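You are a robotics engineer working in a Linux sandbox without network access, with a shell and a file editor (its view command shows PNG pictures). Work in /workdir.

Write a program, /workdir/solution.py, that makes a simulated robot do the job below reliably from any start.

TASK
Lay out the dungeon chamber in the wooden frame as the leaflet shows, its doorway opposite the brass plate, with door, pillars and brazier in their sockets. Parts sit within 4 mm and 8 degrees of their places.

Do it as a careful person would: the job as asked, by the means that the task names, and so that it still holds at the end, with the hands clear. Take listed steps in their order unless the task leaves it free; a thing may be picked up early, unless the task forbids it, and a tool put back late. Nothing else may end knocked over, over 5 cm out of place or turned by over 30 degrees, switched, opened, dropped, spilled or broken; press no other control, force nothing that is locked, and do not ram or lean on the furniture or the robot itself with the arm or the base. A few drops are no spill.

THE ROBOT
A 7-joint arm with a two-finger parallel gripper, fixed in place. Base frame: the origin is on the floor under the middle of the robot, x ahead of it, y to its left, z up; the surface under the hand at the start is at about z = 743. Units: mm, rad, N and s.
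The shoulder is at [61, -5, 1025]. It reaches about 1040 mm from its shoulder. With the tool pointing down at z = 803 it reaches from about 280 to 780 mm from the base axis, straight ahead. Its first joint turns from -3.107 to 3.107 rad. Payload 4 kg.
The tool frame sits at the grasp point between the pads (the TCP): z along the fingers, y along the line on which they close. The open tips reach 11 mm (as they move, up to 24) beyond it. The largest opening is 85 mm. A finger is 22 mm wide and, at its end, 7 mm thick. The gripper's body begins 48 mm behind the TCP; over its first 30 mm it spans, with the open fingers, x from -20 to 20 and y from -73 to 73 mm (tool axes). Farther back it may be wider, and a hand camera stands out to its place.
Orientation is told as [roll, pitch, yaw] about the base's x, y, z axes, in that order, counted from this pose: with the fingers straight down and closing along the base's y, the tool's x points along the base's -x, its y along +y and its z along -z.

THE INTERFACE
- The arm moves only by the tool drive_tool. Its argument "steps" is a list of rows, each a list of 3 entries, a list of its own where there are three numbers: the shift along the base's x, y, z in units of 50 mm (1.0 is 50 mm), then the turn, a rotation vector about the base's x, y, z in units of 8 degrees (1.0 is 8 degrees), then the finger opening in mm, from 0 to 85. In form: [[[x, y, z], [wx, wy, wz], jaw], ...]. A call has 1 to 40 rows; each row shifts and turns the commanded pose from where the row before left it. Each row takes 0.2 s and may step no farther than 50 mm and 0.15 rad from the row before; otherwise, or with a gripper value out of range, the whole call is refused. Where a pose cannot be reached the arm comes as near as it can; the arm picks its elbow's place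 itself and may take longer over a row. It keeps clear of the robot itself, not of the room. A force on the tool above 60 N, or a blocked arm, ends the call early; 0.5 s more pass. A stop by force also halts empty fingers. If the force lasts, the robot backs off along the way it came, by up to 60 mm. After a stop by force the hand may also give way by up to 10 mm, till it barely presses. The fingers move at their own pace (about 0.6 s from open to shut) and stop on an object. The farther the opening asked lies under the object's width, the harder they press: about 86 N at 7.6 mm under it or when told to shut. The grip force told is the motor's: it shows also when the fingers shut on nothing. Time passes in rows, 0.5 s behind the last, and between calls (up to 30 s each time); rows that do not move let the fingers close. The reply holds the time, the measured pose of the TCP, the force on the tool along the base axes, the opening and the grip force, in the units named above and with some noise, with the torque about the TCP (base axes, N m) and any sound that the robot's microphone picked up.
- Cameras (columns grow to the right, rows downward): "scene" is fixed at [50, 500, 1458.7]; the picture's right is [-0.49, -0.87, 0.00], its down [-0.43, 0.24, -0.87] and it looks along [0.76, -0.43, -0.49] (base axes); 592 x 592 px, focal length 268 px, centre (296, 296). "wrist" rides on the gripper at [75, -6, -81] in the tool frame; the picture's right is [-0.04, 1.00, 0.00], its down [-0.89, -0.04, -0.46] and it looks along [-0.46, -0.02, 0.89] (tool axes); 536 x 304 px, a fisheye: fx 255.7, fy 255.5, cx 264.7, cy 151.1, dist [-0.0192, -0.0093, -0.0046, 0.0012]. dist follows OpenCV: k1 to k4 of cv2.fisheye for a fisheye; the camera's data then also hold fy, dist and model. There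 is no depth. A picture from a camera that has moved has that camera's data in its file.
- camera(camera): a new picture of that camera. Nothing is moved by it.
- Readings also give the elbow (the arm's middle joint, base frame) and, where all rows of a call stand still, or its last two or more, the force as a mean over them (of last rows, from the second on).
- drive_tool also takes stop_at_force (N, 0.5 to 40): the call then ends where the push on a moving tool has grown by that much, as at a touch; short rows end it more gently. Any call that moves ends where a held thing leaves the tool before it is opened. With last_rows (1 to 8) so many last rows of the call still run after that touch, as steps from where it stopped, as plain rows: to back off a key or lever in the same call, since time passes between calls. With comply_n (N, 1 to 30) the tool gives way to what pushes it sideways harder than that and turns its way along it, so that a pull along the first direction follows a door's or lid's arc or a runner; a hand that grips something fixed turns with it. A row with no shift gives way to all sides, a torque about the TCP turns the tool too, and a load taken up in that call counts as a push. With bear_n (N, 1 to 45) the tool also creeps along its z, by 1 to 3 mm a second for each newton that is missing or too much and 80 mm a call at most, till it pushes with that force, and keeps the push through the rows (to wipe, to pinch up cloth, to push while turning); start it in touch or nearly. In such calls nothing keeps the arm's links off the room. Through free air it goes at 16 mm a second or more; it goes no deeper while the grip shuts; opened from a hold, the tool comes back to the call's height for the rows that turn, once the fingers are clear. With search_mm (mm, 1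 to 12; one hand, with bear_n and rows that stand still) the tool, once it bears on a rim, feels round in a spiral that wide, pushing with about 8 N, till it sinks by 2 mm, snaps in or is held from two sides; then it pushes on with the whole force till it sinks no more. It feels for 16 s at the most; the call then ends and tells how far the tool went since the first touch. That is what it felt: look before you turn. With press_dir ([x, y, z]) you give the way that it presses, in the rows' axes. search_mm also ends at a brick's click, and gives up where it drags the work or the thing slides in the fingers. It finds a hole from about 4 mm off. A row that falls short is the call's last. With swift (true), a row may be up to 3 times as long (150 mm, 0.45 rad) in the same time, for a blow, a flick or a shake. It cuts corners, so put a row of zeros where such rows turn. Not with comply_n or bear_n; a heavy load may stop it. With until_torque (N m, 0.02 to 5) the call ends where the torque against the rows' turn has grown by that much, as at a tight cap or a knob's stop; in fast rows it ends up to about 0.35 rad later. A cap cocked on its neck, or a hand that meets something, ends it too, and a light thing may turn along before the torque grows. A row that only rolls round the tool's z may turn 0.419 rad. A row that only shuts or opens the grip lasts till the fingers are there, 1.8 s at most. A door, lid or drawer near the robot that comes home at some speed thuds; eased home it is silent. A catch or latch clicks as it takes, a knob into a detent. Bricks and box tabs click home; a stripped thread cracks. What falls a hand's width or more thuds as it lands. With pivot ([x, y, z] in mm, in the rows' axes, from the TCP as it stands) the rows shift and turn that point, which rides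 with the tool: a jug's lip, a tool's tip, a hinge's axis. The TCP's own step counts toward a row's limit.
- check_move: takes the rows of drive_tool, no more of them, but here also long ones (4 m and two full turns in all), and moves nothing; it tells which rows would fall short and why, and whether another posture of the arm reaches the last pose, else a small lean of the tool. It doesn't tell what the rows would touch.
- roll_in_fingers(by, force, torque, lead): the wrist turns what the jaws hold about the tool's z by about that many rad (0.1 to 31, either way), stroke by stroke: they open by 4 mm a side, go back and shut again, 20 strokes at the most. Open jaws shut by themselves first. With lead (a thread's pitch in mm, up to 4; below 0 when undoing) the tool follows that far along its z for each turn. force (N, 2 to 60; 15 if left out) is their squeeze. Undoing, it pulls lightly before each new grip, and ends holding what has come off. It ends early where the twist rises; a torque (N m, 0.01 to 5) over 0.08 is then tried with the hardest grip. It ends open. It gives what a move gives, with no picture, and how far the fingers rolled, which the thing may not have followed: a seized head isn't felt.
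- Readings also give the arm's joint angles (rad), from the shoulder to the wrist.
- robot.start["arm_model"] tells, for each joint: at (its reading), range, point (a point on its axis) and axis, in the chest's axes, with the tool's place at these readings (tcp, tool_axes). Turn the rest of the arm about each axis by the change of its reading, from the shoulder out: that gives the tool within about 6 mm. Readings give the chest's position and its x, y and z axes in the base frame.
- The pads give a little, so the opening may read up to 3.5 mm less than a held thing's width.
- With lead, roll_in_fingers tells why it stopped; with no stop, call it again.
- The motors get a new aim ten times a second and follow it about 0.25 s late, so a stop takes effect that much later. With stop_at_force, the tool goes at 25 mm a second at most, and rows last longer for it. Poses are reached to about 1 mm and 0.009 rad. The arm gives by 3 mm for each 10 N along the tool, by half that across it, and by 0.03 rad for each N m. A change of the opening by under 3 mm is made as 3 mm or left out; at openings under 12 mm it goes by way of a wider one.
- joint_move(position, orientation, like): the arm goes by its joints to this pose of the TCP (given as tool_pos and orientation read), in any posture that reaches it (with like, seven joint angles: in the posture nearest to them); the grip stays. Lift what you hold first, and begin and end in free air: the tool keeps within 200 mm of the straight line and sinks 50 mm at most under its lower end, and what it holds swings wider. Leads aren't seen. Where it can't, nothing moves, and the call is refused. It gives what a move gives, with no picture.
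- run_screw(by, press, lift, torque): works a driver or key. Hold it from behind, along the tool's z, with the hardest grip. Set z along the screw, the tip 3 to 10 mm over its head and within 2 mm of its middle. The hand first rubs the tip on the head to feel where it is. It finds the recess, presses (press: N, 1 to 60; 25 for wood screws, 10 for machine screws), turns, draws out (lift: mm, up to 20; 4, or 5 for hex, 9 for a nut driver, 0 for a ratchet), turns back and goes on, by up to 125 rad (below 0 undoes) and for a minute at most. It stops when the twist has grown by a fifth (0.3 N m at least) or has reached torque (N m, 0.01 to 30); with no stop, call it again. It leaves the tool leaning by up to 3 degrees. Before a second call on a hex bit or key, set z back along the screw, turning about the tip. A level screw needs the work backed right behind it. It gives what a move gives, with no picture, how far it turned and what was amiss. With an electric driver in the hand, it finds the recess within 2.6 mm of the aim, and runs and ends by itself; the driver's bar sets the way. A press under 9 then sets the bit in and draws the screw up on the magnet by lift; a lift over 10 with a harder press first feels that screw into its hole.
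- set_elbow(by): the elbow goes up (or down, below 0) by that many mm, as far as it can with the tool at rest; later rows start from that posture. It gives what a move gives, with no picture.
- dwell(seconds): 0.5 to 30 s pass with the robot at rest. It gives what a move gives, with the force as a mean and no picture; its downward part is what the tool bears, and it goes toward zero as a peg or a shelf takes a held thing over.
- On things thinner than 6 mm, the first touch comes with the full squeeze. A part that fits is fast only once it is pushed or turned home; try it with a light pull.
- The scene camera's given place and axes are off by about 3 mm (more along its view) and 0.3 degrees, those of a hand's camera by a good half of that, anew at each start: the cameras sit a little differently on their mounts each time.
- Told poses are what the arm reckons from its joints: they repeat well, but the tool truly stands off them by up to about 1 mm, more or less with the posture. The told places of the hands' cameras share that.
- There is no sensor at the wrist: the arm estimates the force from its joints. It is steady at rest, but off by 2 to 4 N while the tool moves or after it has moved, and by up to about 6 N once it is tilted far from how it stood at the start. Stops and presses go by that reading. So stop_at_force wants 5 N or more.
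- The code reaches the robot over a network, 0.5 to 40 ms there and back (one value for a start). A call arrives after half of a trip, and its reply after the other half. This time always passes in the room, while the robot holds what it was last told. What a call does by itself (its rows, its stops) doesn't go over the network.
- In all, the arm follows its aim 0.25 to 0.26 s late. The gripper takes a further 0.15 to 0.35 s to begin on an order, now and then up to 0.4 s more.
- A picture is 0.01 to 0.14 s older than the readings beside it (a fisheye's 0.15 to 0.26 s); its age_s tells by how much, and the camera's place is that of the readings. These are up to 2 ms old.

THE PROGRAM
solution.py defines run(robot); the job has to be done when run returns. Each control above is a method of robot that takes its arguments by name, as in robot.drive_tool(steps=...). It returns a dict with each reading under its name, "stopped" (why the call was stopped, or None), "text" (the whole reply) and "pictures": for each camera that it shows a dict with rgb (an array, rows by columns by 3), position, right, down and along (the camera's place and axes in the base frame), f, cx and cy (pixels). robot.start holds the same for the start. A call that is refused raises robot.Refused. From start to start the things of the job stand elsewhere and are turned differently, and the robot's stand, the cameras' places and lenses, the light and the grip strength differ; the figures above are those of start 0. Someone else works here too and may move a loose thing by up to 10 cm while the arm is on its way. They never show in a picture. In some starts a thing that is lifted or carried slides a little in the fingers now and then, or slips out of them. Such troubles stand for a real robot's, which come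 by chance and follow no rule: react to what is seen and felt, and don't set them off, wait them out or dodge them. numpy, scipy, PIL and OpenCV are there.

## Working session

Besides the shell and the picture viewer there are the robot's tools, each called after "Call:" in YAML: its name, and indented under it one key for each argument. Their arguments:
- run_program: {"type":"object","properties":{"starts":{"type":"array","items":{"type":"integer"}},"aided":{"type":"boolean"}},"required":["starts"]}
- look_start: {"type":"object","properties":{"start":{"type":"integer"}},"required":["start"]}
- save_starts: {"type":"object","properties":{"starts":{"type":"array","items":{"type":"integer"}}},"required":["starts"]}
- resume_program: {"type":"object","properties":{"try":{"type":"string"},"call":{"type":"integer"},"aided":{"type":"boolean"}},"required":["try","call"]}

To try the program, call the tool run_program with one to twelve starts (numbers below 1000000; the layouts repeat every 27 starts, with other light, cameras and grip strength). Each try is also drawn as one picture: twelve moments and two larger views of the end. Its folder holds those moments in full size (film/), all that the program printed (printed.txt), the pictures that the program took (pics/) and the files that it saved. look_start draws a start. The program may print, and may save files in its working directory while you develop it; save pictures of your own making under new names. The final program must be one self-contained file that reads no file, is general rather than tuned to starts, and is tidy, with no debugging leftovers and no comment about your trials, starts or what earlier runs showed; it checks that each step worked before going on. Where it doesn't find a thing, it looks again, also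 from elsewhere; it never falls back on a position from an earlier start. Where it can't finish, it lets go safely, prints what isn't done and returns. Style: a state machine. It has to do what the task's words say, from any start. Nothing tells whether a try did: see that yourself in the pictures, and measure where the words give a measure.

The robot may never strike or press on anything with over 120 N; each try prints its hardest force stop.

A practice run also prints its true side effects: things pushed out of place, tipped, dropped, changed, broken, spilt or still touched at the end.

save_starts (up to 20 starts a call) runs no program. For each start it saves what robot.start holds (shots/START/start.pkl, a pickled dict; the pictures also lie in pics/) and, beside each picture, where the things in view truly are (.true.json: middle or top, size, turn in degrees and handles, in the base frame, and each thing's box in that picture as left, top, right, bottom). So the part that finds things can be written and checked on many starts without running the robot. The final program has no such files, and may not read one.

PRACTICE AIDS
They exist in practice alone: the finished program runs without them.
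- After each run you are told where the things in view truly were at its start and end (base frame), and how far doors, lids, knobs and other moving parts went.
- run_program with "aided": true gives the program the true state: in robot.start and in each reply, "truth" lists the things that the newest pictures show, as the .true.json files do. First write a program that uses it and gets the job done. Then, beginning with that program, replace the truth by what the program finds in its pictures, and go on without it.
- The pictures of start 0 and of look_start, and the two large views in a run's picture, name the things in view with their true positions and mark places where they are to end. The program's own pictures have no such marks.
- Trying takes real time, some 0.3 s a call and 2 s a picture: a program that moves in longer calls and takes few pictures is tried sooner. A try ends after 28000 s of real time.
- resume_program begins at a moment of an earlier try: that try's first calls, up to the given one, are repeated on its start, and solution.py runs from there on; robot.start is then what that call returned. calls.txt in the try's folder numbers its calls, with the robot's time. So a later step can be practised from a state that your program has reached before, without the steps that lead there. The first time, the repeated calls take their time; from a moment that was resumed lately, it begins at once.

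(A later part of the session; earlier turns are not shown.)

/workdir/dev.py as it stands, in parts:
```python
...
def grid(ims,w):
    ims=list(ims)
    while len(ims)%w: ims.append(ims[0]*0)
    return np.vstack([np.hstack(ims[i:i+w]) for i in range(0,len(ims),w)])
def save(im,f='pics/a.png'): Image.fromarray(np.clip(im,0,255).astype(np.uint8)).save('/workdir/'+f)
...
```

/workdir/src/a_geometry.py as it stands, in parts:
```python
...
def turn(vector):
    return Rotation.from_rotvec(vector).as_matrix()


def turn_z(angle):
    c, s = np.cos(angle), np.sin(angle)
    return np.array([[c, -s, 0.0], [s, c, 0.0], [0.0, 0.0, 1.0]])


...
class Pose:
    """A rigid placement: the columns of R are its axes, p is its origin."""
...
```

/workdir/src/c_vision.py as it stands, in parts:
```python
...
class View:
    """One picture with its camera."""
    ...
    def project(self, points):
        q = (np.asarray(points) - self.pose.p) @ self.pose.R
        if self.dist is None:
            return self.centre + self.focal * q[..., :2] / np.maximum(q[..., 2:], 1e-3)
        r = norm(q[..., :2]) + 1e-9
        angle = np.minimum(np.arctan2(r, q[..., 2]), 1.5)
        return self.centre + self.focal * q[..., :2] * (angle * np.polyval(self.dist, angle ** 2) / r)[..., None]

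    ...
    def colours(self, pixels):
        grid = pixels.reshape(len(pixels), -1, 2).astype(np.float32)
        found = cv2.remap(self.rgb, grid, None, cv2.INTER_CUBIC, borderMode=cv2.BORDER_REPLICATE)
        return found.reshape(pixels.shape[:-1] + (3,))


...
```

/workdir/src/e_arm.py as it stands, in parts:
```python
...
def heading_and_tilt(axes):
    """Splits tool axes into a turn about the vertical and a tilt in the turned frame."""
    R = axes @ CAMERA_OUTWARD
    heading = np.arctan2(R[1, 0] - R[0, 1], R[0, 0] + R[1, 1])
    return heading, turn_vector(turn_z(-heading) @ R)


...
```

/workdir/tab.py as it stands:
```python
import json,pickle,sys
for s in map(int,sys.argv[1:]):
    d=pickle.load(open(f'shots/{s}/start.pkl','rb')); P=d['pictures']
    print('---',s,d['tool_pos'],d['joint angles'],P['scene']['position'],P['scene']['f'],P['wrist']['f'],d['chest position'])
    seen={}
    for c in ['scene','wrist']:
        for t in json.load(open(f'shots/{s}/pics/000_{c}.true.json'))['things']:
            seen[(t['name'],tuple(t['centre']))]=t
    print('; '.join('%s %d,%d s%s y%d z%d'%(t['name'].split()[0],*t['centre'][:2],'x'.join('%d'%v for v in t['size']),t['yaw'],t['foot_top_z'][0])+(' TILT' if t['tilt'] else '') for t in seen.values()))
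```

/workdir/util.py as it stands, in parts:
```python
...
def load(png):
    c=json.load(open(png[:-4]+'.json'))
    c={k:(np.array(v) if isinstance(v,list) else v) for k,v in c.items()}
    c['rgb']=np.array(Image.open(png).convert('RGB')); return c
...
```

Call:
run_program:
  starts: [0,1,29,3,31,5,6,34,35,9,10,38]
  aided: true

```text
start 0: the program ran to its end; ended at 52 s after 52 calls; force stops 0; side effects: none; picture: runs/007_start0/film.png
truly, at the start (base frame, mm): terrain frame middle [615.0, 48.0, 752.0], turned -89.0 degrees; red banner tile middle [476.0, 278.0, 764.0], turned -157.0 degrees; blue banner tile middle [551.0, -228.0, 764.0], turned -98.0 degrees; doorway tile middle [701.0, -165.0, 764.0], turned -77.0 degrees; dais tile middle [606.0, 390.0, 755.0], turned -28.0 degrees; well tile middle [588.0, -133.0, 764.0], turned -33.0 degrees; stair tile middle [747.0, 290.0, 764.0], turned -8.0 degrees; arched door middle [671.0, -271.0, 770.0], turned 22.0 degrees; stone pillar middle [699.0, -327.0, 769.0], turned -82.0 degrees; stone pillar middle [686.0, 346.0, 769.0], turned -110.0 degrees; brazier middle [665.0, 289.0, 764.0], turned -83.0 degrees
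truly, at the end (base frame, mm): terrain frame middle [615.0, 48.0, 752.0], turned -89.0 degrees; red banner tile middle [476.0, 278.0, 764.0], turned -157.0 degrees; blue banner tile middle [551.0, -228.0, 764.0], turned -98.0 degrees; doorway tile middle [701.0, -165.0, 764.0], turned -77.0 degrees; dais tile middle [606.0, 390.0, 755.0], turned -28.0 degrees; well tile middle [588.0, -133.0, 764.0], turned -33.0 degrees; stair tile middle [747.0, 290.0, 764.0], turned -8.0 degrees; arched door middle [671.0, -271.0, 770.0], turned 22.0 degrees; stone pillar middle [699.0, -327.0, 769.0], turned -82.0 degrees; stone pillar middle [686.0, 346.0, 769.0], turned -110.0 degrees; brazier middle [665.0, 289.0, 764.0], turned -83.0 degrees; leaflet middle [928.0, 151.0, 872.0], turned -95.0 degrees
clock: 36.6
tool_pos: [615.1, 50.0, 897.9]
orientation: [0.0, 0.061, -0.62]
force: [-2.1, 2.5, 2.2]
moment: [-0.33, -0.3, -0.06]
width: 85.3
grip_force: 0.1
joint angles: [0.634, 1.332, 1.822, 1.274, -1.4, 1.937, -3.061]
elbow: [399.1, 232.0, 1118.9]
out of reach, approached as far as the arm can: row 13 (row 13: joint 7 at its end (1 is at the shoulder); short by 1.0 mm and 0.087 rad)
joints allow a turn about the tool's z of: [0.0, -6.283]
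chest position: [-0.1, -0.1, 1024.8]
chest axes: [[1.0, 0.0, 0.0], [0.0, 1.0, 0.0], [0.0, 0.0, 1.0]]

start 1: the program ran to its end; ended at 53 s after 52 calls; force stops 0; side effects: none; picture: runs/007_start1/film.png
truly, at the start (base frame, mm): terrain frame middle [611.0, 159.0, 745.0], turned -80.0 degrees; red banner tile middle [741.0, 382.0, 759.0], turned -47.0 degrees; blue banner tile middle [446.0, 290.0, 759.0], turned 1.0 degrees; doorway tile middle [536.0, -43.0, 759.0], turned -7.0 degrees; dais tile middle [501.0, 487.0, 749.0], turned -19.0 degrees; well tile middle [525.0, -125.0, 759.0], turned -178.0 degrees; stair tile middle [684.0, -34.0, 759.0], turned -95.0 degrees; arched door middle [620.0, 437.0, 766.0], turned -95.0 degrees; stone pillar middle [656.0, -175.0, 765.0], turned -79.0 degrees; stone pillar middle [613.0, -132.0, 765.0], turned -95.0 degrees; brazier middle [704.0, 536.0, 759.0], turned -87.0 degrees
truly, at the end (base frame, mm): terrain frame middle [611.0, 159.0, 745.0], turned -80.0 degrees; red banner tile middle [741.0, 382.0, 759.0], turned -47.0 degrees; blue banner tile middle [446.0, 290.0, 759.0], turned 1.0 degrees; doorway tile middle [536.0, -43.0, 759.0], turned -7.0 degrees; dais tile middle [501.0, 487.0, 749.0], turned -19.0 degrees; well tile middle [525.0, -125.0, 759.0], turned -178.0 degrees; stair tile middle [684.0, -34.0, 759.0], turned -95.0 degrees; arched door middle [620.0, 437.0, 766.0], turned -95.0 degrees; stone pillar middle [656.0, -175.0, 765.0], turned -79.0 degrees; stone pillar middle [613.0, -132.0, 765.0], turned -95.0 degrees; brazier middle [704.0, 536.0, 759.0], turned -87.0 degrees; leaflet middle [942.0, 129.0, 865.0], turned -90.0 degrees
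clock: 37.8
tool_pos: [615.8, 160.5, 883.5]
orientation: [0.002, 0.065, -0.372]
force: [0.6, -1.3, 1.1]
moment: [0.18, 0.21, 0.12]
width: 85.3
grip_force: 0.0
joint angles: [0.763, 1.445, 1.967, 1.19, -1.595, 2.049, -3.065]
elbow: [371.9, 279.0, 1072.0]
out of reach, approached as far as the arm can: row 11 (row 11: joint 6, 7 at its end (1 is at the shoulder); short by 2.0 mm and 0.07 rad)
joints allow a turn about the tool's z of: [0.0, -6.109]
chest position: [0.2, 0.0, 1024.8]
chest axes: [[1.0, 0.0, 0.0], [0.0, 1.0, 0.0], [0.0, 0.0, 1.0]]

start 29: the program crashed; ended at 20 s after 19 calls; force stops 0; side effects: none; picture: runs/007_start29/film.png
truly, at the start (base frame, mm): terrain frame middle [636.0, -21.0, 747.0], turned -114.0 degrees; red banner tile middle [771.0, 139.0, 759.0], turned -81.0 degrees; blue banner tile middle [426.0, -259.0, 759.0], turned -139.0 degrees; doorway tile middle [530.0, 69.0, 759.0], turned 63.0 degrees; dais tile middle [658.0, 300.0, 750.0], turned 0.0 degrees; well tile middle [681.0, -271.0, 759.0], turned 59.0 degrees; stair tile middle [583.0, -266.0, 759.0], turned -35.0 degrees; arched door middle [764.0, 250.0, 765.0], turned -108.0 degrees; stone pillar middle [564.0, -341.0, 764.0], turned -84.0 degrees; stone pillar middle [606.0, 160.0, 764.0], turned -96.0 degrees; brazier middle [522.0, -326.0, 759.0], turned -124.0 degrees
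truly, at the end (base frame, mm): terrain frame middle [636.0, -21.0, 747.0], turned -114.0 degrees; red banner tile middle [771.0, 139.0, 759.0], turned -81.0 degrees; blue banner tile middle [426.0, -259.0, 759.0], turned -139.0 degrees; doorway tile middle [530.0, 69.0, 759.0], turned 63.0 degrees; dais tile middle [658.0, 300.0, 750.0], turned 0.0 degrees; well tile middle [681.0, -271.0, 759.0], turned 59.0 degrees; stair tile middle [583.0, -266.0, 759.0], turned -35.0 degrees; arched door middle [764.0, 250.0, 765.0], turned -108.0 degrees; stone pillar middle [564.0, -341.0, 764.0], turned -84.0 degrees; stone pillar middle [606.0, 160.0, 764.0], turned -96.0 degrees; brazier middle [522.0, -326.0, 759.0], turned -124.0 degrees
]
elbow: [391.9, 147.0, 1238.1]
out of reach, approached as far as the arm can: row 1 (row 1: joint 6, 7 at its end (1 is at the shoulder); short by 10.0 mm and 0.122 rad)
joints allow a turn about the tool's z of: [0.0, -6.283]
chest position: [0.0, -0.0, 1024.7]
chest axes: [[1.0, 0.0, 0.0], [0.0, 1.0, 0.0], [0.0, 0.0, 1.0]]
clock: 17.5
tool_pos: [412.8, -42.1, 965.9]
orientation: [0.018, 0.415, -1.389]
force: [3.2, -0.4, -0.5]
moment: [0.1, 0.44, 0.25]
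width: 85.1
grip_force: 0.1
joint angles: [0.449, 1.033, 1.806, 1.833, -0.976, 2.047, -3.061]
elbow: [394.1, 145.9, 1234.9]
out of reach, approached as far as the arm can: row 1 (row 1: joint 6, 7 at its end (1 is at the shoulder); short by 6.0 mm and 0.14 rad)
joints allow a turn about the tool's z of: [0.0, -6.283]
chest position: [0.0, -0.0, 1024.7]
chest axes: [[1.0, 0.0, 0.0], [0.0, 1.0, 0.0], [0.0, 0.0, 1.0]]
clock: 19.0
tool_pos: [412.4, -43.4, 965.0]
orientation: [0.026, 0.41, -1.404]
force: [2.4, -0.5, 0.2]
moment: [0.26, 0.35, 0.12]
width: 85.1
grip_force: 0.0
joint angles: [0.449, 1.031, 1.815, 1.847, -0.979, 2.042, -3.065]
elbow: [394.0, 146.1, 1236.2]
out of reach, approached as far as the arm can: row 1 (row 1: joint 6, 7 at its end (1 is at the shoulder); short by 5.0 mm and 0.14 rad)
joints allow a turn about the tool's z of: [0.0, -6.283]
chest position: [0.0, -0.0, 1024.7]
chest axes: [[1.0, 0.0, 0.0], [0.0, 1.0, 0.0], [0.0, 0.0, 1.0]]
clock: 20.5
tool_pos: [411.9, -44.4, 964.1]
orientation: [0.031, 0.417, -1.419]
force: [1.8, -0.8, 0.1]
moment: [0.09, 0.25, 0.11]
width: 85.1
grip_force: 0.0
joint angles: [0.442, 1.03, 1.813, 1.857, -0.984, 2.042, -3.067]
elbow: [395.0, 143.1, 1236.2]
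out of reach, approached as far as the arm can: row 1 (row 1: joint 6, 7 at its end (1 is at the shoulder); short by 6.0 mm and 0.14 rad)
joints allow a turn about the tool's z of: [0.0, -6.283]
chest position: [0.0, -0.0, 1024.7]
chest axes: [[1.0, 0.0, 0.0], [0.0, 1.0, 0.0], [0.0, 0.0, 1.0]]
Traceback (most recent call last):
  File "solution.py", line 529, in run
    a.move(Pose(hand_axes(0,1.0),[leaf['centre'][0]-190,leaf['centre'][1],z0+270])); snap('leaf')
                                  ^^^^
UnboundLocalError: cannot access local variable 'leaf' where it is not associated with a value

start 3: the program ran to its end; ended at 50 s after 52 calls; force stops 0; side effects: none; picture: runs/007_start3/film.png
truly, at the start (base frame, mm): terrain frame middle [625.0, 39.0, 751.0], turned -105.0 degrees; red banner tile middle [507.0, 208.0, 764.0], turned -174.0 degrees; blue banner tile middle [586.0, -222.0, 764.0], turned -84.0 degrees; doorway tile middle [715.0, -273.0, 764.0], turned -84.0 degrees; dais tile middle [614.0, 295.0, 754.0], turned 2.0 degrees; well tile middle [557.0, -323.0, 764.0], turned 19.0 degrees; stair tile middle [794.0, 201.0, 764.0], turned 17.0 degrees; arched door middle [824.0, 277.0, 770.0], turned -127.0 degrees; stone pillar middle [660.0, -334.0, 769.0], turned -90.0 degrees; stone pillar middle [629.0, -391.0, 769.0], turned -91.0 degrees; brazier middle [673.0, 192.0, 764.0], turned -119.0 degrees
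truly, at the end (base frame, mm): terrain frame middle [625.0, 39.0, 751.0], turned -105.0 degrees; red banner tile middle [507.0, 208.0, 764.0], turned -174.0 degrees; blue banner tile middle [586.0, -222.0, 764.0], turned -84.0 degrees; doorway tile middle [715.0, -273.0, 764.0], turned -84.0 degrees; dais tile middle [614.0, 295.0, 754.0], turned 2.0 degrees; well tile middle [557.0, -323.0, 764.0], turned 19.0 degrees; stair tile middle [794.0, 201.0, 764.0], turned 17.0 degrees; arched door middle [824.0, 277.0, 770.0], turned -127.0 degrees; stone pillar middle [660.0, -334.0, 769.0], turned -90.0 degrees; stone pillar middle [629.0, -391.0, 769.0], turned -91.0 degrees; brazier middle [673.0, 192.0, 764.0], turned -119.0 degrees; leaflet middle [935.0, -121.0, 879.0], turned -90.0 degrees
clock: 34.8
tool_pos: [625.9, 53.1, 893.6]
orientation: [0.002, 0.058, -0.586]
force: [0.8, -0.6, -0.2]
moment: [0.02, 0.24, 0.03]
width: 85.3
grip_force: 0.1
joint angles: [0.595, 1.424, 1.967, 1.234, -1.555, 2.049, -3.056]
elbow: [413.0, 222.0, 1079.9]
out of reach, approached as far as the arm can: row 13 (row 13: joint 6, 7 at its end (1 is at the shoulder); short by 0.0 mm and 0.122 rad)
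joints allow a turn about the tool's z of: [0.0, -6.109]
chest position: [0.1, 0.0, 1024.8]
chest axes: [[1.0, 0.0, 0.0], [0.0, 1.0, 0.0], [0.0, 0.0, 1.0]]

start 31: the program crashed; ended at 20 s after 19 calls; force stops 0; side effects: none; picture: runs/007_start31/film.png
truly, at the start (base frame, mm): terrain frame middle [638.0, -52.0, 750.0], turned -85.0 degrees; red banner tile middle [809.0, 176.0, 763.0], turned -112.0 degrees; blue banner tile middle [680.0, -262.0, 763.0], turned -1.0 degrees; doorway tile middle [420.0, -259.0, 763.0], turned 172.0 degrees; dais tile middle [626.0, 292.0, 754.0], turned 1.0 degrees; well tile middle [572.0, -252.0, 763.0], turned 28.0 degrees; stair tile middle [459.0, 203.0, 763.0], turned -93.0 degrees; arched door middle [573.0, -330.0, 770.0], turned -173.0 degrees; stone pillar middle [715.0, 290.0, 769.0], turned -99.0 degrees; stone pillar middle [660.0, -351.0, 769.0], turned -132.0 degrees; brazier middle [661.0, 134.0, 763.0], turned -138.0 degrees
truly, at the end (base frame, mm): terrain frame middle [638.0, -52.0, 750.0], turned -85.0 degrees; red banner tile middle [809.0, 176.0, 763.0], turned -112.0 degrees; blue banner tile middle [680.0, -262.0, 763.0], turned -1.0 degrees; doorway tile middle [420.0, -259.0, 763.0], turned 172.0 degrees; dais tile middle [626.0, 292.0, 754.0], turned 1.0 degrees; well tile middle [572.0, -252.0, 763.0], turned 28.0 degrees; stair tile middle [459.0, 203.0, 763.0], turned -93.0 degrees; arched door middle [573.0, -330.0, 770.0], turned -173.0 degrees; stone pillar middle [715.0, 290.0, 769.0], turned -99.0 degrees; stone pillar middle [660.0, -351.0, 769.0], turned -132.0 degrees; brazier middle [661.0, 134.0, 763.0], turned -138.0 degrees
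lbow: [395.8, 151.1, 1228.0]
out of reach, approached as far as the arm can: row 1 (row 1: joint 6, 7 at its end (1 is at the shoulder); short by 10.0 mm and 0.14 rad)
joints allow a turn about the tool's z of: [0.0, -6.283]
chest position: [0.1, -0.1, 1024.9]
chest axes: [[1.0, 0.0, 0.0], [0.0, 1.0, 0.0], [0.0, 0.0, 1.0]]
clock: 17.6
tool_pos: [414.5, -36.4, 956.1]
orientation: [0.023, 0.417, -1.403]
force: [1.1, 1.0, -1.6]
moment: [-0.21, 0.36, 0.28]
width: 85.1
grip_force: 0.1
joint angles: [0.456, 1.063, 1.815, 1.861, -1.002, 2.053, -3.06]
elbow: [398.1, 151.0, 1223.9]
out of reach, approached as far as the arm can: row 1 (row 1: joint 6, 7 at its end (1 is at the shoulder); short by 6.0 mm and 0.122 rad)
joints allow a turn about the tool's z of: [0.0, -6.283]
chest position: [0.1, -0.1, 1024.9]
chest axes: [[1.0, 0.0, 0.0], [0.0, 1.0, 0.0], [0.0, 0.0, 1.0]]
clock: 19.0
tool_pos: [413.5, -36.6, 955.1]
orientation: [0.023, 0.419, -1.421]
force: [1.8, 0.7, 0.0]
moment: [-0.33, 0.39, 0.28]
width: 85.1
grip_force: 0.0
joint angles: [0.456, 1.063, 1.819, 1.871, -1.004, 2.051, -3.067]
elbow: [399.0, 151.1, 1224.1]
out of reach, approached as far as the arm can: row 1 (row 1: joint 6, 7 at its end (1 is at the shoulder); short by 5.0 mm and 0.122 rad)
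joints allow a turn about the tool's z of: [0.0, -6.283]
chest position: [0.1, -0.1, 1024.9]
chest axes: [[1.0, 0.0, 0.0], [0.0, 1.0, 0.0], [0.0, 0.0, 1.0]]
clock: 20.5
tool_pos: [412.2, -38.9, 954.5]
orientation: [0.03, 0.414, -1.433]
force: [0.9, 1.7, -0.5]
moment: [-0.34, 0.25, 0.11]
width: 85.1
grip_force: 0.0
joint angles: [0.454, 1.061, 1.826, 1.883, -1.005, 2.044, -3.067]
elbow: [398.8, 150.1, 1225.0]
out of reach, approached as far as the arm can: row 1 (row 1: joint 6, 7 at its end (1 is at the shoulder); short by 6.0 mm and 0.14 rad)
joints allow a turn about the tool's z of: [0.0, -6.283]
chest position: [0.1, -0.1, 1024.9]
chest axes: [[1.0, 0.0, 0.0], [0.0, 1.0, 0.0], [0.0, 0.0, 1.0]]
Traceback (most recent call last):
  File "solution.py", line 529, in run
    a.move(Pose(hand_axes(0,1.0),[leaf['centre'][0]-190,leaf['centre'][1],z0+270])); snap('leaf')
                                  ^^^^
UnboundLocalError: cannot access local variable 'leaf' where it is not associated with a value

start 5: the program ran to its end; ended at 53 s after 52 calls; force stops 0; side effects: none; picture: runs/007_start5/film.png
truly, at the start (base frame, mm): terrain frame middle [640.0, 82.0, 742.0], turned -75.0 degrees; red banner tile middle [790.0, 251.0, 756.0], turned -84.0 degrees; blue banner tile middle [469.0, -192.0, 756.0], turned -91.0 degrees; doorway tile middle [701.0, -147.0, 756.0], turned -120.0 degrees; dais tile middle [546.0, 498.0, 746.0], turned -32.0 degrees; well tile middle [472.0, 251.0, 756.0], turned 110.0 degrees; stair tile middle [568.0, -104.0, 756.0], turned 149.0 degrees; arched door middle [698.0, 429.0, 763.0], turned -100.0 degrees; stone pillar middle [740.0, -243.0, 762.0], turned -68.0 degrees; stone pillar middle [650.0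, 324.0, 762.0], turned -74.0 degrees; brazier middle [667.0, -251.0, 756.0], turned -114.0 degrees
truly, at the end (base frame, mm): terrain frame middle [640.0, 82.0, 742.0], turned -75.0 degrees; red banner tile middle [790.0, 251.0, 756.0], turned -84.0 degrees; blue banner tile middle [469.0, -192.0, 756.0], turned -91.0 degrees; doorway tile middle [701.0, -147.0, 756.0], turned -120.0 degrees; dais tile middle [546.0, 498.0, 746.0], turned -32.0 degrees; well tile middle [472.0, 251.0, 756.0], turned 110.0 degrees; stair tile middle [568.0, -104.0, 756.0], turned 149.0 degrees; arched door middle [698.0, 429.0, 763.0], turned -100.0 degrees; stone pillar middle [740.0, -243.0, 762.0], turned -68.0 degrees; stone pillar middle [650.0, 324.0, 762.0], turned -74.0 degrees; brazier middle [667.0, -251.0, 756.0], turned -114.0 degrees; leaflet middle [936.0, -29.0, 873.0], turned -82.0 degrees
clock: 38.5
tool_pos: [644.0, 98.2, 891.7]
orientation: [0.007, 0.06, -0.435]
force: [1.4, 0.0, 1.2]
moment: [0.15, 0.28, 0.04]
width: 85.2
grip_force: 0.0
joint angles: [0.637, 1.379, 1.869, 1.121, -1.525, 1.981, -3.058]
elbow: [401.1, 236.0, 1098.9]
out of reach, approached as far as the arm can: row 12 (row 12: joint 7 at its end (1 is at the shoulder); short by 1.0 mm and 0.14 rad)
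joints allow a turn about the tool's z of: [0.0, -6.109]
chest position: [-0.0, -0.0, 1024.9]
chest axes: [[1.0, 0.0, 0.0], [0.0, 1.0, 0.0], [0.0, 0.0, 1.0]]

start 6: the program ran to its end; ended at 52 s after 52 calls; force stops 0; side effects: none; picture: runs/007_start6/film.png
truly, at the start (base frame, mm): terrain frame middle [630.0, 102.0, 751.0], turned -66.0 degrees; red banner tile middle [751.0, -163.0, 765.0], turned 7.0 degrees; blue banner tile middle [746.0, 314.0, 765.0], turned 106.0 degrees; doorway tile middle [440.0, -145.0, 765.0], turned -7.0 degrees; dais tile middle [619.0, 433.0, 755.0], turned 6.0 degrees; well tile middle [611.0, -109.0, 765.0], turned 11.0 degrees; stair tile middle [547.0, 310.0, 765.0], turned -78.0 degrees; arched door middle [770.0, 419.0, 772.0], turned -63.0 degrees; stone pillar middle [572.0, -307.0, 771.0], turned -83.0 degrees; stone pillar middle [628.0, 321.0, 771.0], turned -84.0 degrees; brazier middle [675.0, -256.0, 765.0], turned -119.0 degrees
truly, at the end (base frame, mm): terrain frame middle [630.0, 102.0, 751.0], turned -66.0 degrees; red banner tile middle [751.0, -163.0, 765.0], turned 7.0 degrees; blue banner tile middle [746.0, 314.0, 765.0], turned 106.0 degrees; doorway tile middle [440.0, -145.0, 765.0], turned -7.0 degrees; dais tile middle [619.0, 433.0, 755.0], turned 6.0 degrees; well tile middle [611.0, -109.0, 765.0], turned 11.0 degrees; stair tile middle [547.0, 310.0, 765.0], turned -78.0 degrees; arched door middle [770.0, 419.0, 772.0], turned -63.0 degrees; stone pillar middle [572.0, -307.0, 771.0], turned -83.0 degrees; stone pillar middle [628.0, 321.0, 771.0], turned -84.0 degrees; brazier middle [675.0, -256.0, 765.0], turned -119.0 degrees; leaflet middle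 [952.0, 28.0, 865.0], turned -97.0 degrees
clock: 37.5
tool_pos: [637.8, 122.9, 896.6]
orientation: [0.004, 0.065, -0.389]
force: [1.8, -0.1, -1.2]
moment: [0.12, 0.39, 0.1]
width: 85.2
grip_force: 0.0
joint angles: [0.674, 1.382, 1.89, 1.108, -1.536, 2.005, -3.06]
elbow: [391.9, 248.0, 1098.0]
out of reach, approached as far as the arm can: row 11 (row 11: joint 7 at its end (1 is at the shoulder); short by 0.0 mm and 0.052 rad)
joints allow a turn about the tool's z of: [0.0, -6.109]
chest position: [-0.0, -0.0, 1024.8]
chest axes: [[1.0, 0.0001, 0.0], [-0.0001, 1.0, 0.0], [0.0, 0.0, 1.0]]

start 34: the program ran to its end; ended at 49 s after 52 calls; force stops 0; side effects: none; picture: runs/007_start34/film.png
truly, at the start (base frame, mm): terrain frame middle [676.0, 133.0, 753.0], turned -84.0 degrees; red banner tile middle [521.0, -197.0, 767.0], turned 104.0 degrees; blue banner tile middle [746.0, 337.0, 767.0], turned 130.0 degrees; doorway tile middle [765.0, -119.0, 767.0], turned -85.0 degrees; dais tile middle [521.0, 450.0, 756.0], turned -38.0 degrees; well tile middle [553.0, -67.0, 767.0], turned 12.0 degrees; stair tile middle [454.0, 295.0, 767.0], turned -76.0 degrees; arched door middle [650.0, -264.0, 773.0], turned 108.0 degrees; stone pillar middle [557.0, 352.0, 772.0], turned -112.0 degrees; stone pillar middle [738.0, 454.0, 772.0], turned -53.0 degrees; brazier middle [679.0, -79.0, 767.0], turned -69.0 degrees
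truly, at the end (base frame, mm): terrain frame middle [676.0, 133.0, 753.0], turned -84.0 degrees; red banner tile middle [521.0, -197.0, 767.0], turned 104.0 degrees; blue banner tile middle [746.0, 337.0, 767.0], turned 130.0 degrees; doorway tile middle [765.0, -119.0, 767.0], turned -85.0 degrees; dais tile middle [521.0, 450.0, 756.0], turned -38.0 degrees; well tile middle [553.0, -67.0, 767.0], turned 12.0 degrees; stair tile middle [454.0, 295.0, 767.0], turned -76.0 degrees; arched door middle [650.0, -264.0, 773.0], turned 108.0 degrees; stone pillar middle [557.0, 352.0, 772.0], turned -112.0 degrees; stone pillar middle [738.0, 454.0, 772.0], turned -53.0 degrees; brazier middle [679.0, -79.0, 767.0], turned -69.0 degrees; leaflet middle [984.0, 113.0, 869.0], turned -79.0 degrees
clock: 17.5
tool_pos: [641.1, 342.7, 965.8]
orientation: [-0.009, 0.417, -2.63]
force: [0.1, -2.0, 4.1]
moment: [0.09, 0.25, 0.04]
width: 85.2
grip_force: 0.1
joint angles: [3.061, -1.094, 1.635, 1.309, 1.365, 1.314, -0.74]
elbow: [430.9, -17.9, 1223.1]
out of reach, approached as far as the arm can: row 4 (row 4: joint 1 at its end (1 is at the shoulder); short by 9.0 mm and 0.017 rad)
joints allow a turn about the tool's z of: [2.269, -3.665]
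chest position: [-0.1, -0.1, 1024.7]
chest axes: [[1.0, 0.0, 0.0], [0.0, 1.0, 0.0], [0.0, 0.0, 1.0]]
clock: 30.9
tool_pos: [704.4, 141.5, 900.3]
orientation: [-0.002, 0.102, 1.566]
force: [-0.6, -3.1, 1.6]
moment: [0.4, 0.0, 0.03]
width: 85.2
grip_force: 0.1
joint angles: [3.065, -1.267, 1.691, 0.73, 1.361, 1.777, -2.217]
elbow: [460.0, -18.0, 1156.0]
out of reach, approached as far as the arm can: row 28 (row 28: joint 1 at its end (1 is at the shoulder); short by 3.0 mm and 0.087 rad)
joints allow a turn about the tool's z of: [0.698, -5.236]
chest position: [-0.1, -0.1, 1024.7]
chest axes: [[1.0, 0.0, 0.0], [0.0, 1.0, 0.0], [0.0, 0.0, 1.0]]
clock: 31.9
tool_pos: [702.8, 139.7, 900.9]
orientation: [-0.007, 0.094, 1.421]
force: [-0.8, -2.1, 3.1]
moment: [0.25, -0.06, 0.03]
width: 85.2
grip_force: 0.0
joint angles: [3.058, -1.267, 1.686, 0.73, 1.356, 1.782, -2.358]
elbow: [458.9, -21.0, 1156.1]
out of reach, approached as far as the arm can: row 2 (row 2: joint 1 at its end (1 is at the shoulder); short by 2.0 mm and 0.122 rad)
joints allow a turn about the tool's z of: [0.698, -5.411]
chest position: [-0.1, -0.1, 1024.7]
chest axes: [[1.0, 0.0, 0.0], [0.0, 1.0, 0.0], [0.0, 0.0, 1.0]]

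start 35: the program ran to its end; ended at 49 s after 52 calls; force stops 0; side effects: none; picture: runs/007_start35/film.png
truly, at the start (base frame, mm): terrain frame middle [625.0, 89.0, 750.0], turned -79.0 degrees; red banner tile middle [743.0, 336.0, 763.0], turned -40.0 degrees; blue banner tile middle [531.0, -238.0, 763.0], turned -43.0 degrees; doorway tile middle [730.0, -146.0, 763.0], turned -94.0 degrees; dais tile middle [463.0, 401.0, 753.0], turned -13.0 degrees; well tile middle [440.0, 230.0, 763.0], turned -64.0 degrees; stair tile middle [433.0, -1.0, 763.0], turned -30.0 degrees; arched door middle [627.0, -102.0, 770.0], turned -74.0 degrees; stone pillar middle [573.0, 490.0, 769.0], turned -44.0 degrees; stone pillar middle [654.0, -173.0, 769.0], turned -118.0 degrees; brazier middle [587.0, 333.0, 763.0], turned -95.0 degrees
truly, at the end (base frame, mm): terrain frame middle [625.0, 89.0, 750.0], turned -79.0 degrees; red banner tile middle [743.0, 336.0, 763.0], turned -40.0 degrees; blue banner tile middle [531.0, -238.0, 763.0], turned -43.0 degrees; doorway tile middle [730.0, -146.0, 763.0], turned -94.0 degrees; dais tile middle [463.0, 401.0, 753.0], turned -13.0 degrees; well tile middle [440.0, 230.0, 763.0], turned -64.0 degrees; stair tile middle [433.0, -1.0, 763.0], turned -30.0 degrees; arched door middle [627.0, -102.0, 770.0], turned -74.0 degrees; stone pillar middle [573.0, 490.0, 769.0], turned -44.0 degrees; stone pillar middle [654.0, -173.0, 769.0], turned -118.0 degrees; brazier middle [587.0, 333.0, 763.0], turned -95.0 degrees; leaflet middle [935.0, 26.0, 871.0], turned -94.0 degrees
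clock: 34.9
tool_pos: [622.5, 104.1, 896.6]
orientation: [0.0, 0.065, -0.475]
force: [0.7, -0.4, -1.2]
moment: [0.35, 0.18, -0.07]
width: 85.2
grip_force: 0.0
joint angles: [0.696, 1.339, 1.819, 1.203, -1.429, 1.944, -3.058]
elbow: [384.0, 253.1, 1116.0]
out of reach, approached as far as the arm can: row 12 (row 12: joint 7 at its end (1 is at the shoulder); short by 1.0 mm and 0.105 rad)
joints allow a turn about the tool's z of: [0.0, -6.283]
chest position: [0.0, 0.1, 1024.7]
chest axes: [[1.0, 0.0, 0.0], [0.0, 1.0, 0.0], [0.0, 0.0, 1.0]]

start 9: the program ran to its end; ended at 53 s after 52 calls; force stops 0; side effects: none; picture: runs/007_start9/film.png
truly, at the start (base frame, mm): terrain frame middle [631.0, 13.0, 752.0], turned -47.0 degrees; red banner tile middle [582.0, 252.0, 765.0], turned 164.0 degrees; blue banner tile middle [462.0, -117.0, 765.0], turned 103.0 degrees; doorway tile middle [786.0, 265.0, 765.0], turned 32.0 degrees; dais tile middle [492.0, 339.0, 756.0], turned 26.0 degrees; well tile middle [713.0, -184.0, 765.0], turned -67.0 degrees; stair tile middle [529.0, -277.0, 765.0], turned 165.0 degrees; arched door middle [675.0, 203.0, 771.0], turned -163.0 degrees; stone pillar middle [639.0, 375.0, 770.0], turned -61.0 degrees; stone pillar middle [682.0, -362.0, 770.0], turned -108.0 degrees; brazier middle [582.0, -190.0, 765.0], turned -79.0 degrees
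truly, at the end (base frame, mm): terrain frame middle [631.0, 13.0, 752.0], turned -47.0 degrees; red banner tile middle [582.0, 252.0, 765.0], turned 164.0 degrees; blue banner tile middle [462.0, -117.0, 765.0], turned 103.0 degrees; doorway tile middle [786.0, 265.0, 765.0], turned 32.0 degrees; dais tile middle [492.0, 339.0, 756.0], turned 26.0 degrees; well tile middle [713.0, -184.0, 765.0], turned -67.0 degrees; stair tile middle [529.0, -277.0, 765.0], turned 165.0 degrees; arched door middle [675.0, 203.0, 771.0], turned -163.0 degrees; stone pillar middle [639.0, 375.0, 770.0], turned -61.0 degrees; brazier middle [582.0, -190.0, 765.0], turned -79.0 degrees; leaflet middle [978.0, 40.0, 870.0], turned -92.0 degrees
clock: 38.4
tool_pos: [640.1, 29.6, 896.6]
orientation: [0.003, 0.056, -0.588]
force: [0.4, -1.1, 0.7]
moment: [0.14, 0.03, 0.0]
width: 85.1
grip_force: 0.1
joint angles: [0.531, 1.421, 1.969, 1.173, -1.581, 2.051, -3.058]
elbow: [427.0, 199.1, 1081.8]
out of reach, approached as far as the arm can: row 13 (row 13: joint 6, 7 at its end (1 is at the shoulder); short by 1.0 mm and 0.122 rad)
joints allow a turn about the tool's z of: [0.0, -6.109]
chest position: [0.0, -0.1, 1024.7]
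chest axes: [[1.0, 0.0, 0.0], [0.0, 1.0, 0.0], [0.0, 0.0, 1.0]]

start 10: the program ran to its end; ended at 59 s after 45 calls; force stops 0; side effects: none; picture: runs/007_start10/film.png
truly, at the start (base frame, mm): terrain frame middle [618.0, 85.0, 752.0], turned -88.0 degrees; red banner tile middle [735.0, 255.0, 766.0], turned -94.0 degrees; blue banner tile middle [578.0, 301.0, 766.0], turned 137.0 degrees; doorway tile middle [524.0, -203.0, 766.0], turned 16.0 degrees; dais tile middle [487.0, 431.0, 755.0], turned 10.0 degrees; well tile middle [579.0, -118.0, 766.0], turned -2.0 degrees; stair tile middle [713.0, -164.0, 766.0], turned -86.0 degrees; arched door middle [769.0, 368.0, 772.0], turned -58.0 degrees; stone pillar middle [641.0, -171.0, 771.0], turned -94.0 degrees; stone pillar middle [693.0, 316.0, 771.0], turned -47.0 degrees; brazier middle [669.0, -362.0, 766.0], turned -104.0 degrees
truly, at the end (base frame, mm): terrain frame middle [618.0, 85.0, 752.0], turned -88.0 degrees; red banner tile middle [735.0, 255.0, 766.0], turned -94.0 degrees; blue banner tile middle [578.0, 301.0, 766.0], turned 137.0 degrees; doorway tile middle [524.0, -203.0, 766.0], turned 16.0 degrees; dais tile middle [487.0, 431.0, 755.0], turned 10.0 degrees; well tile middle [579.0, -118.0, 766.0], turned -2.0 degrees; stair tile middle [713.0, -164.0, 766.0], turned -86.0 degrees; arched door middle [769.0, 368.0, 772.0], turned -58.0 degrees; stone pillar middle [641.0, -171.0, 771.0], turned -94.0 degrees; stone pillar middle [693.0, 316.0, 771.0], turned -47.0 degrees; brazier middle [669.0, -362.0, 766.0], turned -104.0 degrees

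start 38: the program ran to its end; ended at 52 s after 52 calls; force stops 0; side effects: none; picture: runs/007_start38/film.png
truly, at the start (base frame, mm): terrain frame middle [632.0, 52.0, 750.0], turned -127.0 degrees; red banner tile middle [755.0, 220.0, 763.0], turned -100.0 degrees; blue banner tile middle [738.0, -227.0, 763.0], turned -172.0 degrees; doorway tile middle [549.0, -161.0, 763.0], turned -179.0 degrees; dais tile middle [598.0, 359.0, 753.0], turned -14.0 degrees; well tile middle [562.0, 244.0, 763.0], turned -117.0 degrees; stair tile middle [529.0, -239.0, 763.0], turned -170.0 degrees; arched door middle [603.0, -279.0, 769.0], turned -132.0 degrees; stone pillar middle [703.0, 338.0, 768.0], turned -107.0 degrees; stone pillar middle [598.0, -399.0, 768.0], turned -140.0 degrees; brazier middle [626.0, 227.0, 763.0], turned -110.0 degrees
truly, at the end (base frame, mm): terrain frame middle [632.0, 52.0, 750.0], turned -127.0 degrees; red banner tile middle [755.0, 220.0, 763.0], turned -100.0 degrees; blue banner tile middle [738.0, -227.0, 763.0], turned -172.0 degrees; doorway tile middle [549.0, -161.0, 763.0], turned -179.0 degrees; dais tile middle [598.0, 359.0, 753.0], turned -14.0 degrees; well tile middle [562.0, 244.0, 763.0], turned -117.0 degrees; stair tile middle [529.0, -239.0, 763.0], turned -170.0 degrees; arched door middle [603.0, -279.0, 769.0], turned -132.0 degrees; stone pillar middle [703.0, 338.0, 768.0], turned -107.0 degrees; stone pillar middle [598.0, -399.0, 768.0], turned -140.0 degrees; brazier middle [626.0, 227.0, 763.0], turned -110.0 degrees; leaflet middle [975.0, 97.0, 866.0], turned -100.0 degrees
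clock: 36.9
tool_pos: [638.1, 70.8, 898.2]
orientation: [0.004, 0.061, -0.506]
force: [0.3, 1.1, -0.9]
moment: [-0.1, -0.01, 0.09]
width: 85.3
grip_force: 0.1
joint angles: [0.607, 1.372, 1.88, 1.155, -1.504, 1.991, -3.058]
elbow: [407.1, 225.0, 1102.0]
out of reach, approached as far as the arm can: row 12 (row 12: joint 7 at its end (1 is at the shoulder); short by 1.0 mm and 0.07 rad)
joints allow a turn about the tool's z of: [0.0, -6.109]
chest position: [-0.1, -0.1, 1024.5]
chest axes: [[1.0, 0.0, 0.0], [0.0, 1.0, 0.0], [0.0, 0.0, 1.0]]
```

```bash
cd /workdir; grep -E "tool_pos|orient|joint ang|out of" runs/007_start29/printed.txt | head -8; cat runs/007_start29/calls.txt | head -4; python3 - <<'E'
from dev import *
for s in (29,31,34,10):
    L=pickle.load(open(f'runs/007_start{s}/log.pkl','rb')); print(s,len(L),[(l['pose'][1].round().tolist(),round(float(heading_and_tilt(l['pose'][0])[0]),2)) for l in L[1:5]])
E
```

```text
tool_pos: [417.0, -42.4, 968.8]
orientation: [0.011, 0.415, -1.351]
joint angles: [0.449, 1.026, 1.789, 1.798, -0.967, 2.049, -3.058]
out of reach, approached as far as the arm can: row 29 (row 29: joint 6, 7 at its end (1 is at the shoulder); short by 7.0 mm and 0.105 rad)
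tool_pos: [415.5, -42.2, 967.6]
orientation: [0.008, 0.417, -1.37]
joint angles: [0.447, 1.028, 1.791, 1.808, -0.969, 2.047, -3.067]
out of reach, approached as far as the arm can: row 1 (row 1: joint 6, 7 at its end (1 is at the shoulder); short by 8.0 mm and 0.122 rad)
1 6.5 s drive_tool
2 6.6 s camera
3 13.2 s drive_tool
4 13.2 s camera
29 9 [([510.0, 50.0, 1014.0], 3.14), ([421.0, -265.0, 969.0], -0.63), ([417.0, -42.0, 969.0], 1.79), ([416.0, -42.0, 968.0], 1.77)]
31 9 [([460.0, 13.0, 1079.0], 3.14), ([424.0, -256.0, 959.0], -0.63), ([418.0, -37.0, 959.0], 1.77), ([416.0, -37.0, 958.0], 1.76)]
34 23 [([357.0, 352.0, 1056.0], 3.14), ([419.0, 376.0, 967.0], 0.8), ([411.0, 60.0, 966.0], 0.15), ([422.0, -253.0, 966.0], -0.62)]
10 23 [([407.0, -273.0, 1018.0], 3.14), ([423.0, -262.0, 961.0], -0.62), ([419.0, 53.0, 961.0], 0.15), ([428.0, 376.0, 962.0], 0.8)]
```

Call:
save_starts:
  starts: [27,28,29,30,31,32,33,34,35,36,37,38]

```text
shots/27: start.pkl, pics/000_scene.true.json, pics/000_wrist.true.json
shots/28: start.pkl, pics/000_scene.true.json, pics/000_wrist.true.json
shots/29: start.pkl, pics/000_scene.true.json, pics/000_wrist.true.json
shots/30: start.pkl, pics/000_scene.true.json, pics/000_wrist.true.json
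shots/31: start.pkl, pics/000_scene.true.json, pics/000_wrist.true.json
shots/32: start.pkl, pics/000_scene.true.json, pics/000_wrist.true.json
shots/33: start.pkl, pics/000_scene.true.json, pics/000_wrist.true.json
shots/34: start.pkl, pics/000_scene.true.json, pics/000_wrist.true.json
shots/35: start.pkl, pics/000_scene.true.json, pics/000_wrist.true.json
shots/36: start.pkl, pics/000_scene.true.json, pics/000_wrist.true.json
shots/37: start.pkl, pics/000_scene.true.json, pics/000_wrist.true.json
shots/38: start.pkl, pics/000_scene.true.json, pics/000_wrist.true.json
```

```bash
cd /workdir; python3 tab.py 27 28 29 30 31 32 33 34 35 36 37 38 | grep -e --- | cut -c1-100
```

```text
--- 27 [522.3, -149.3, 981.4] [0.152, 0.539, 0.759, 1.473, -0.379, 1.279, -2.498] [  50.  -500.  129
--- 28 [379.2, 293.4, 1000.0] [0.637, 0.346, -0.143, 1.592, 0.052, 1.208, 2.351] [  50.  -650.  1294
--- 29 [509.8, 49.9, 1014.3] [-0.483, 0.541, -0.963, 1.478, 0.447, 1.354, 2.63] [  50.  -650.  1453.
--- 30 [544.1, -45.3, 1012.7] [0.38, 0.518, 0.785, 1.405, -0.367, 1.367, -2.73] [  50.   650.  1458.
--- 31 [459.6, 12.8, 1078.8] [-0.82, 0.686, -1.613, 1.484, 0.689, 1.665, 2.414] [ 220.   650.  1298.
--- 32 [423.4, 256.1, 1071.1] [0.438, 0.337, -0.251, 1.379, 0.082, 1.436, 2.454] [  50.  -650.  1291
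--- 33 [485.4, 244.1, 1001.7] [0.281, 0.499, -0.382, 1.382, 0.187, 1.295, 2.47] [  50.8 -499.5 1459.
--- 34 [356.7, 352.1, 1056.4] [0.897, 0.363, 0.042, 1.374, -0.016, 1.403, 2.286] [  50.  -500.  1461
--- 35 [417.5, 146.4, 1052.4] [-0.333, 0.323, -0.97, 1.6, 0.272, 1.358, 2.473] [  50.  -500.  1298.8
--- 36 [459.1, 290.4, 1046.9] [0.518, 0.459, -0.18, 1.267, 0.08, 1.421, 2.45] [  50.  -500.  1299.4]
--- 37 [517.6, 165.5, 993.9] [-0.134, 0.597, -0.829, 1.403, 0.442, 1.332, 2.431] [  50.   650.  1301
--- 38 [448.4, 102.4, 1089.3] [-0.541, 0.452, -1.241, 1.45, 0.426, 1.539, 2.461] [  50.  -650.  1457
```

```bash
cd /workdir; cat > leaf.py <<'E'
from dev import *
ims=[]
for s in (0,1,3,5,6,34,35,9,38):
    L=pickle.load(open(f'runs/007_start{s}/log.pkl','rb')); l=[l for l in L if l['tag']=='leaf'][0]; t=[t for t in l['truth'] if t['name']=='leaflet'][0]; print(s,t['size'],t['foot_top_z'],L[0]['truth'][0]['size'][0],round(np.arctan2(t['size'][1],t['size'][2]),3))
    v=View(l['pic']); tl=.61
    P=Pose(turn_z(np.radians(t['yaw']))@turn([np.pi/2-tl,0,0]),t['centre']); k=t['size'][0]/420
    U,V=np.meshgrid(np.arange(-230,230,.9),np.arange(175,-175,-.9))
    ims.append(v.colours(v.project(P(np.stack([U,V,U*0],-1)*k))))
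save(grid(ims,3))
L=pickle.load(open(f'runs/007_start6/log.pkl','rb')); save(grid([l['pic']['rgb'] for l in L if l['tag']!='scene'][1:22:2][:9],3),'pics/b.png')
E
python3 leaf.py
```

```text
0 [409.0, 187.0, 258.0] [743.0, 1001.0] 217.0 0.627
1 [409.0, 188.0, 258.0] [735.0, 994.0] 246.0 0.63
3 [435.0, 199.0, 275.0] [741.0, 1016.0] 231.0 0.626
5 [444.0, 203.0, 280.0] [732.0, 1013.0] 243.0 0.627
6 [394.0, 181.0, 249.0] [741.0, 990.0] 247.0 0.629
34 [399.0, 183.0, 252.0] [743.0, 995.0] 246.0 0.628
35 [416.0, 191.0, 263.0] [740.0, 1003.0] 244.0 0.628
9 [400.0, 183.0, 253.0] [743.0, 996.0] 218.0 0.626
38 [397.0, 182.0, 251.0] [741.0, 991.0] 231.0 0.627
```

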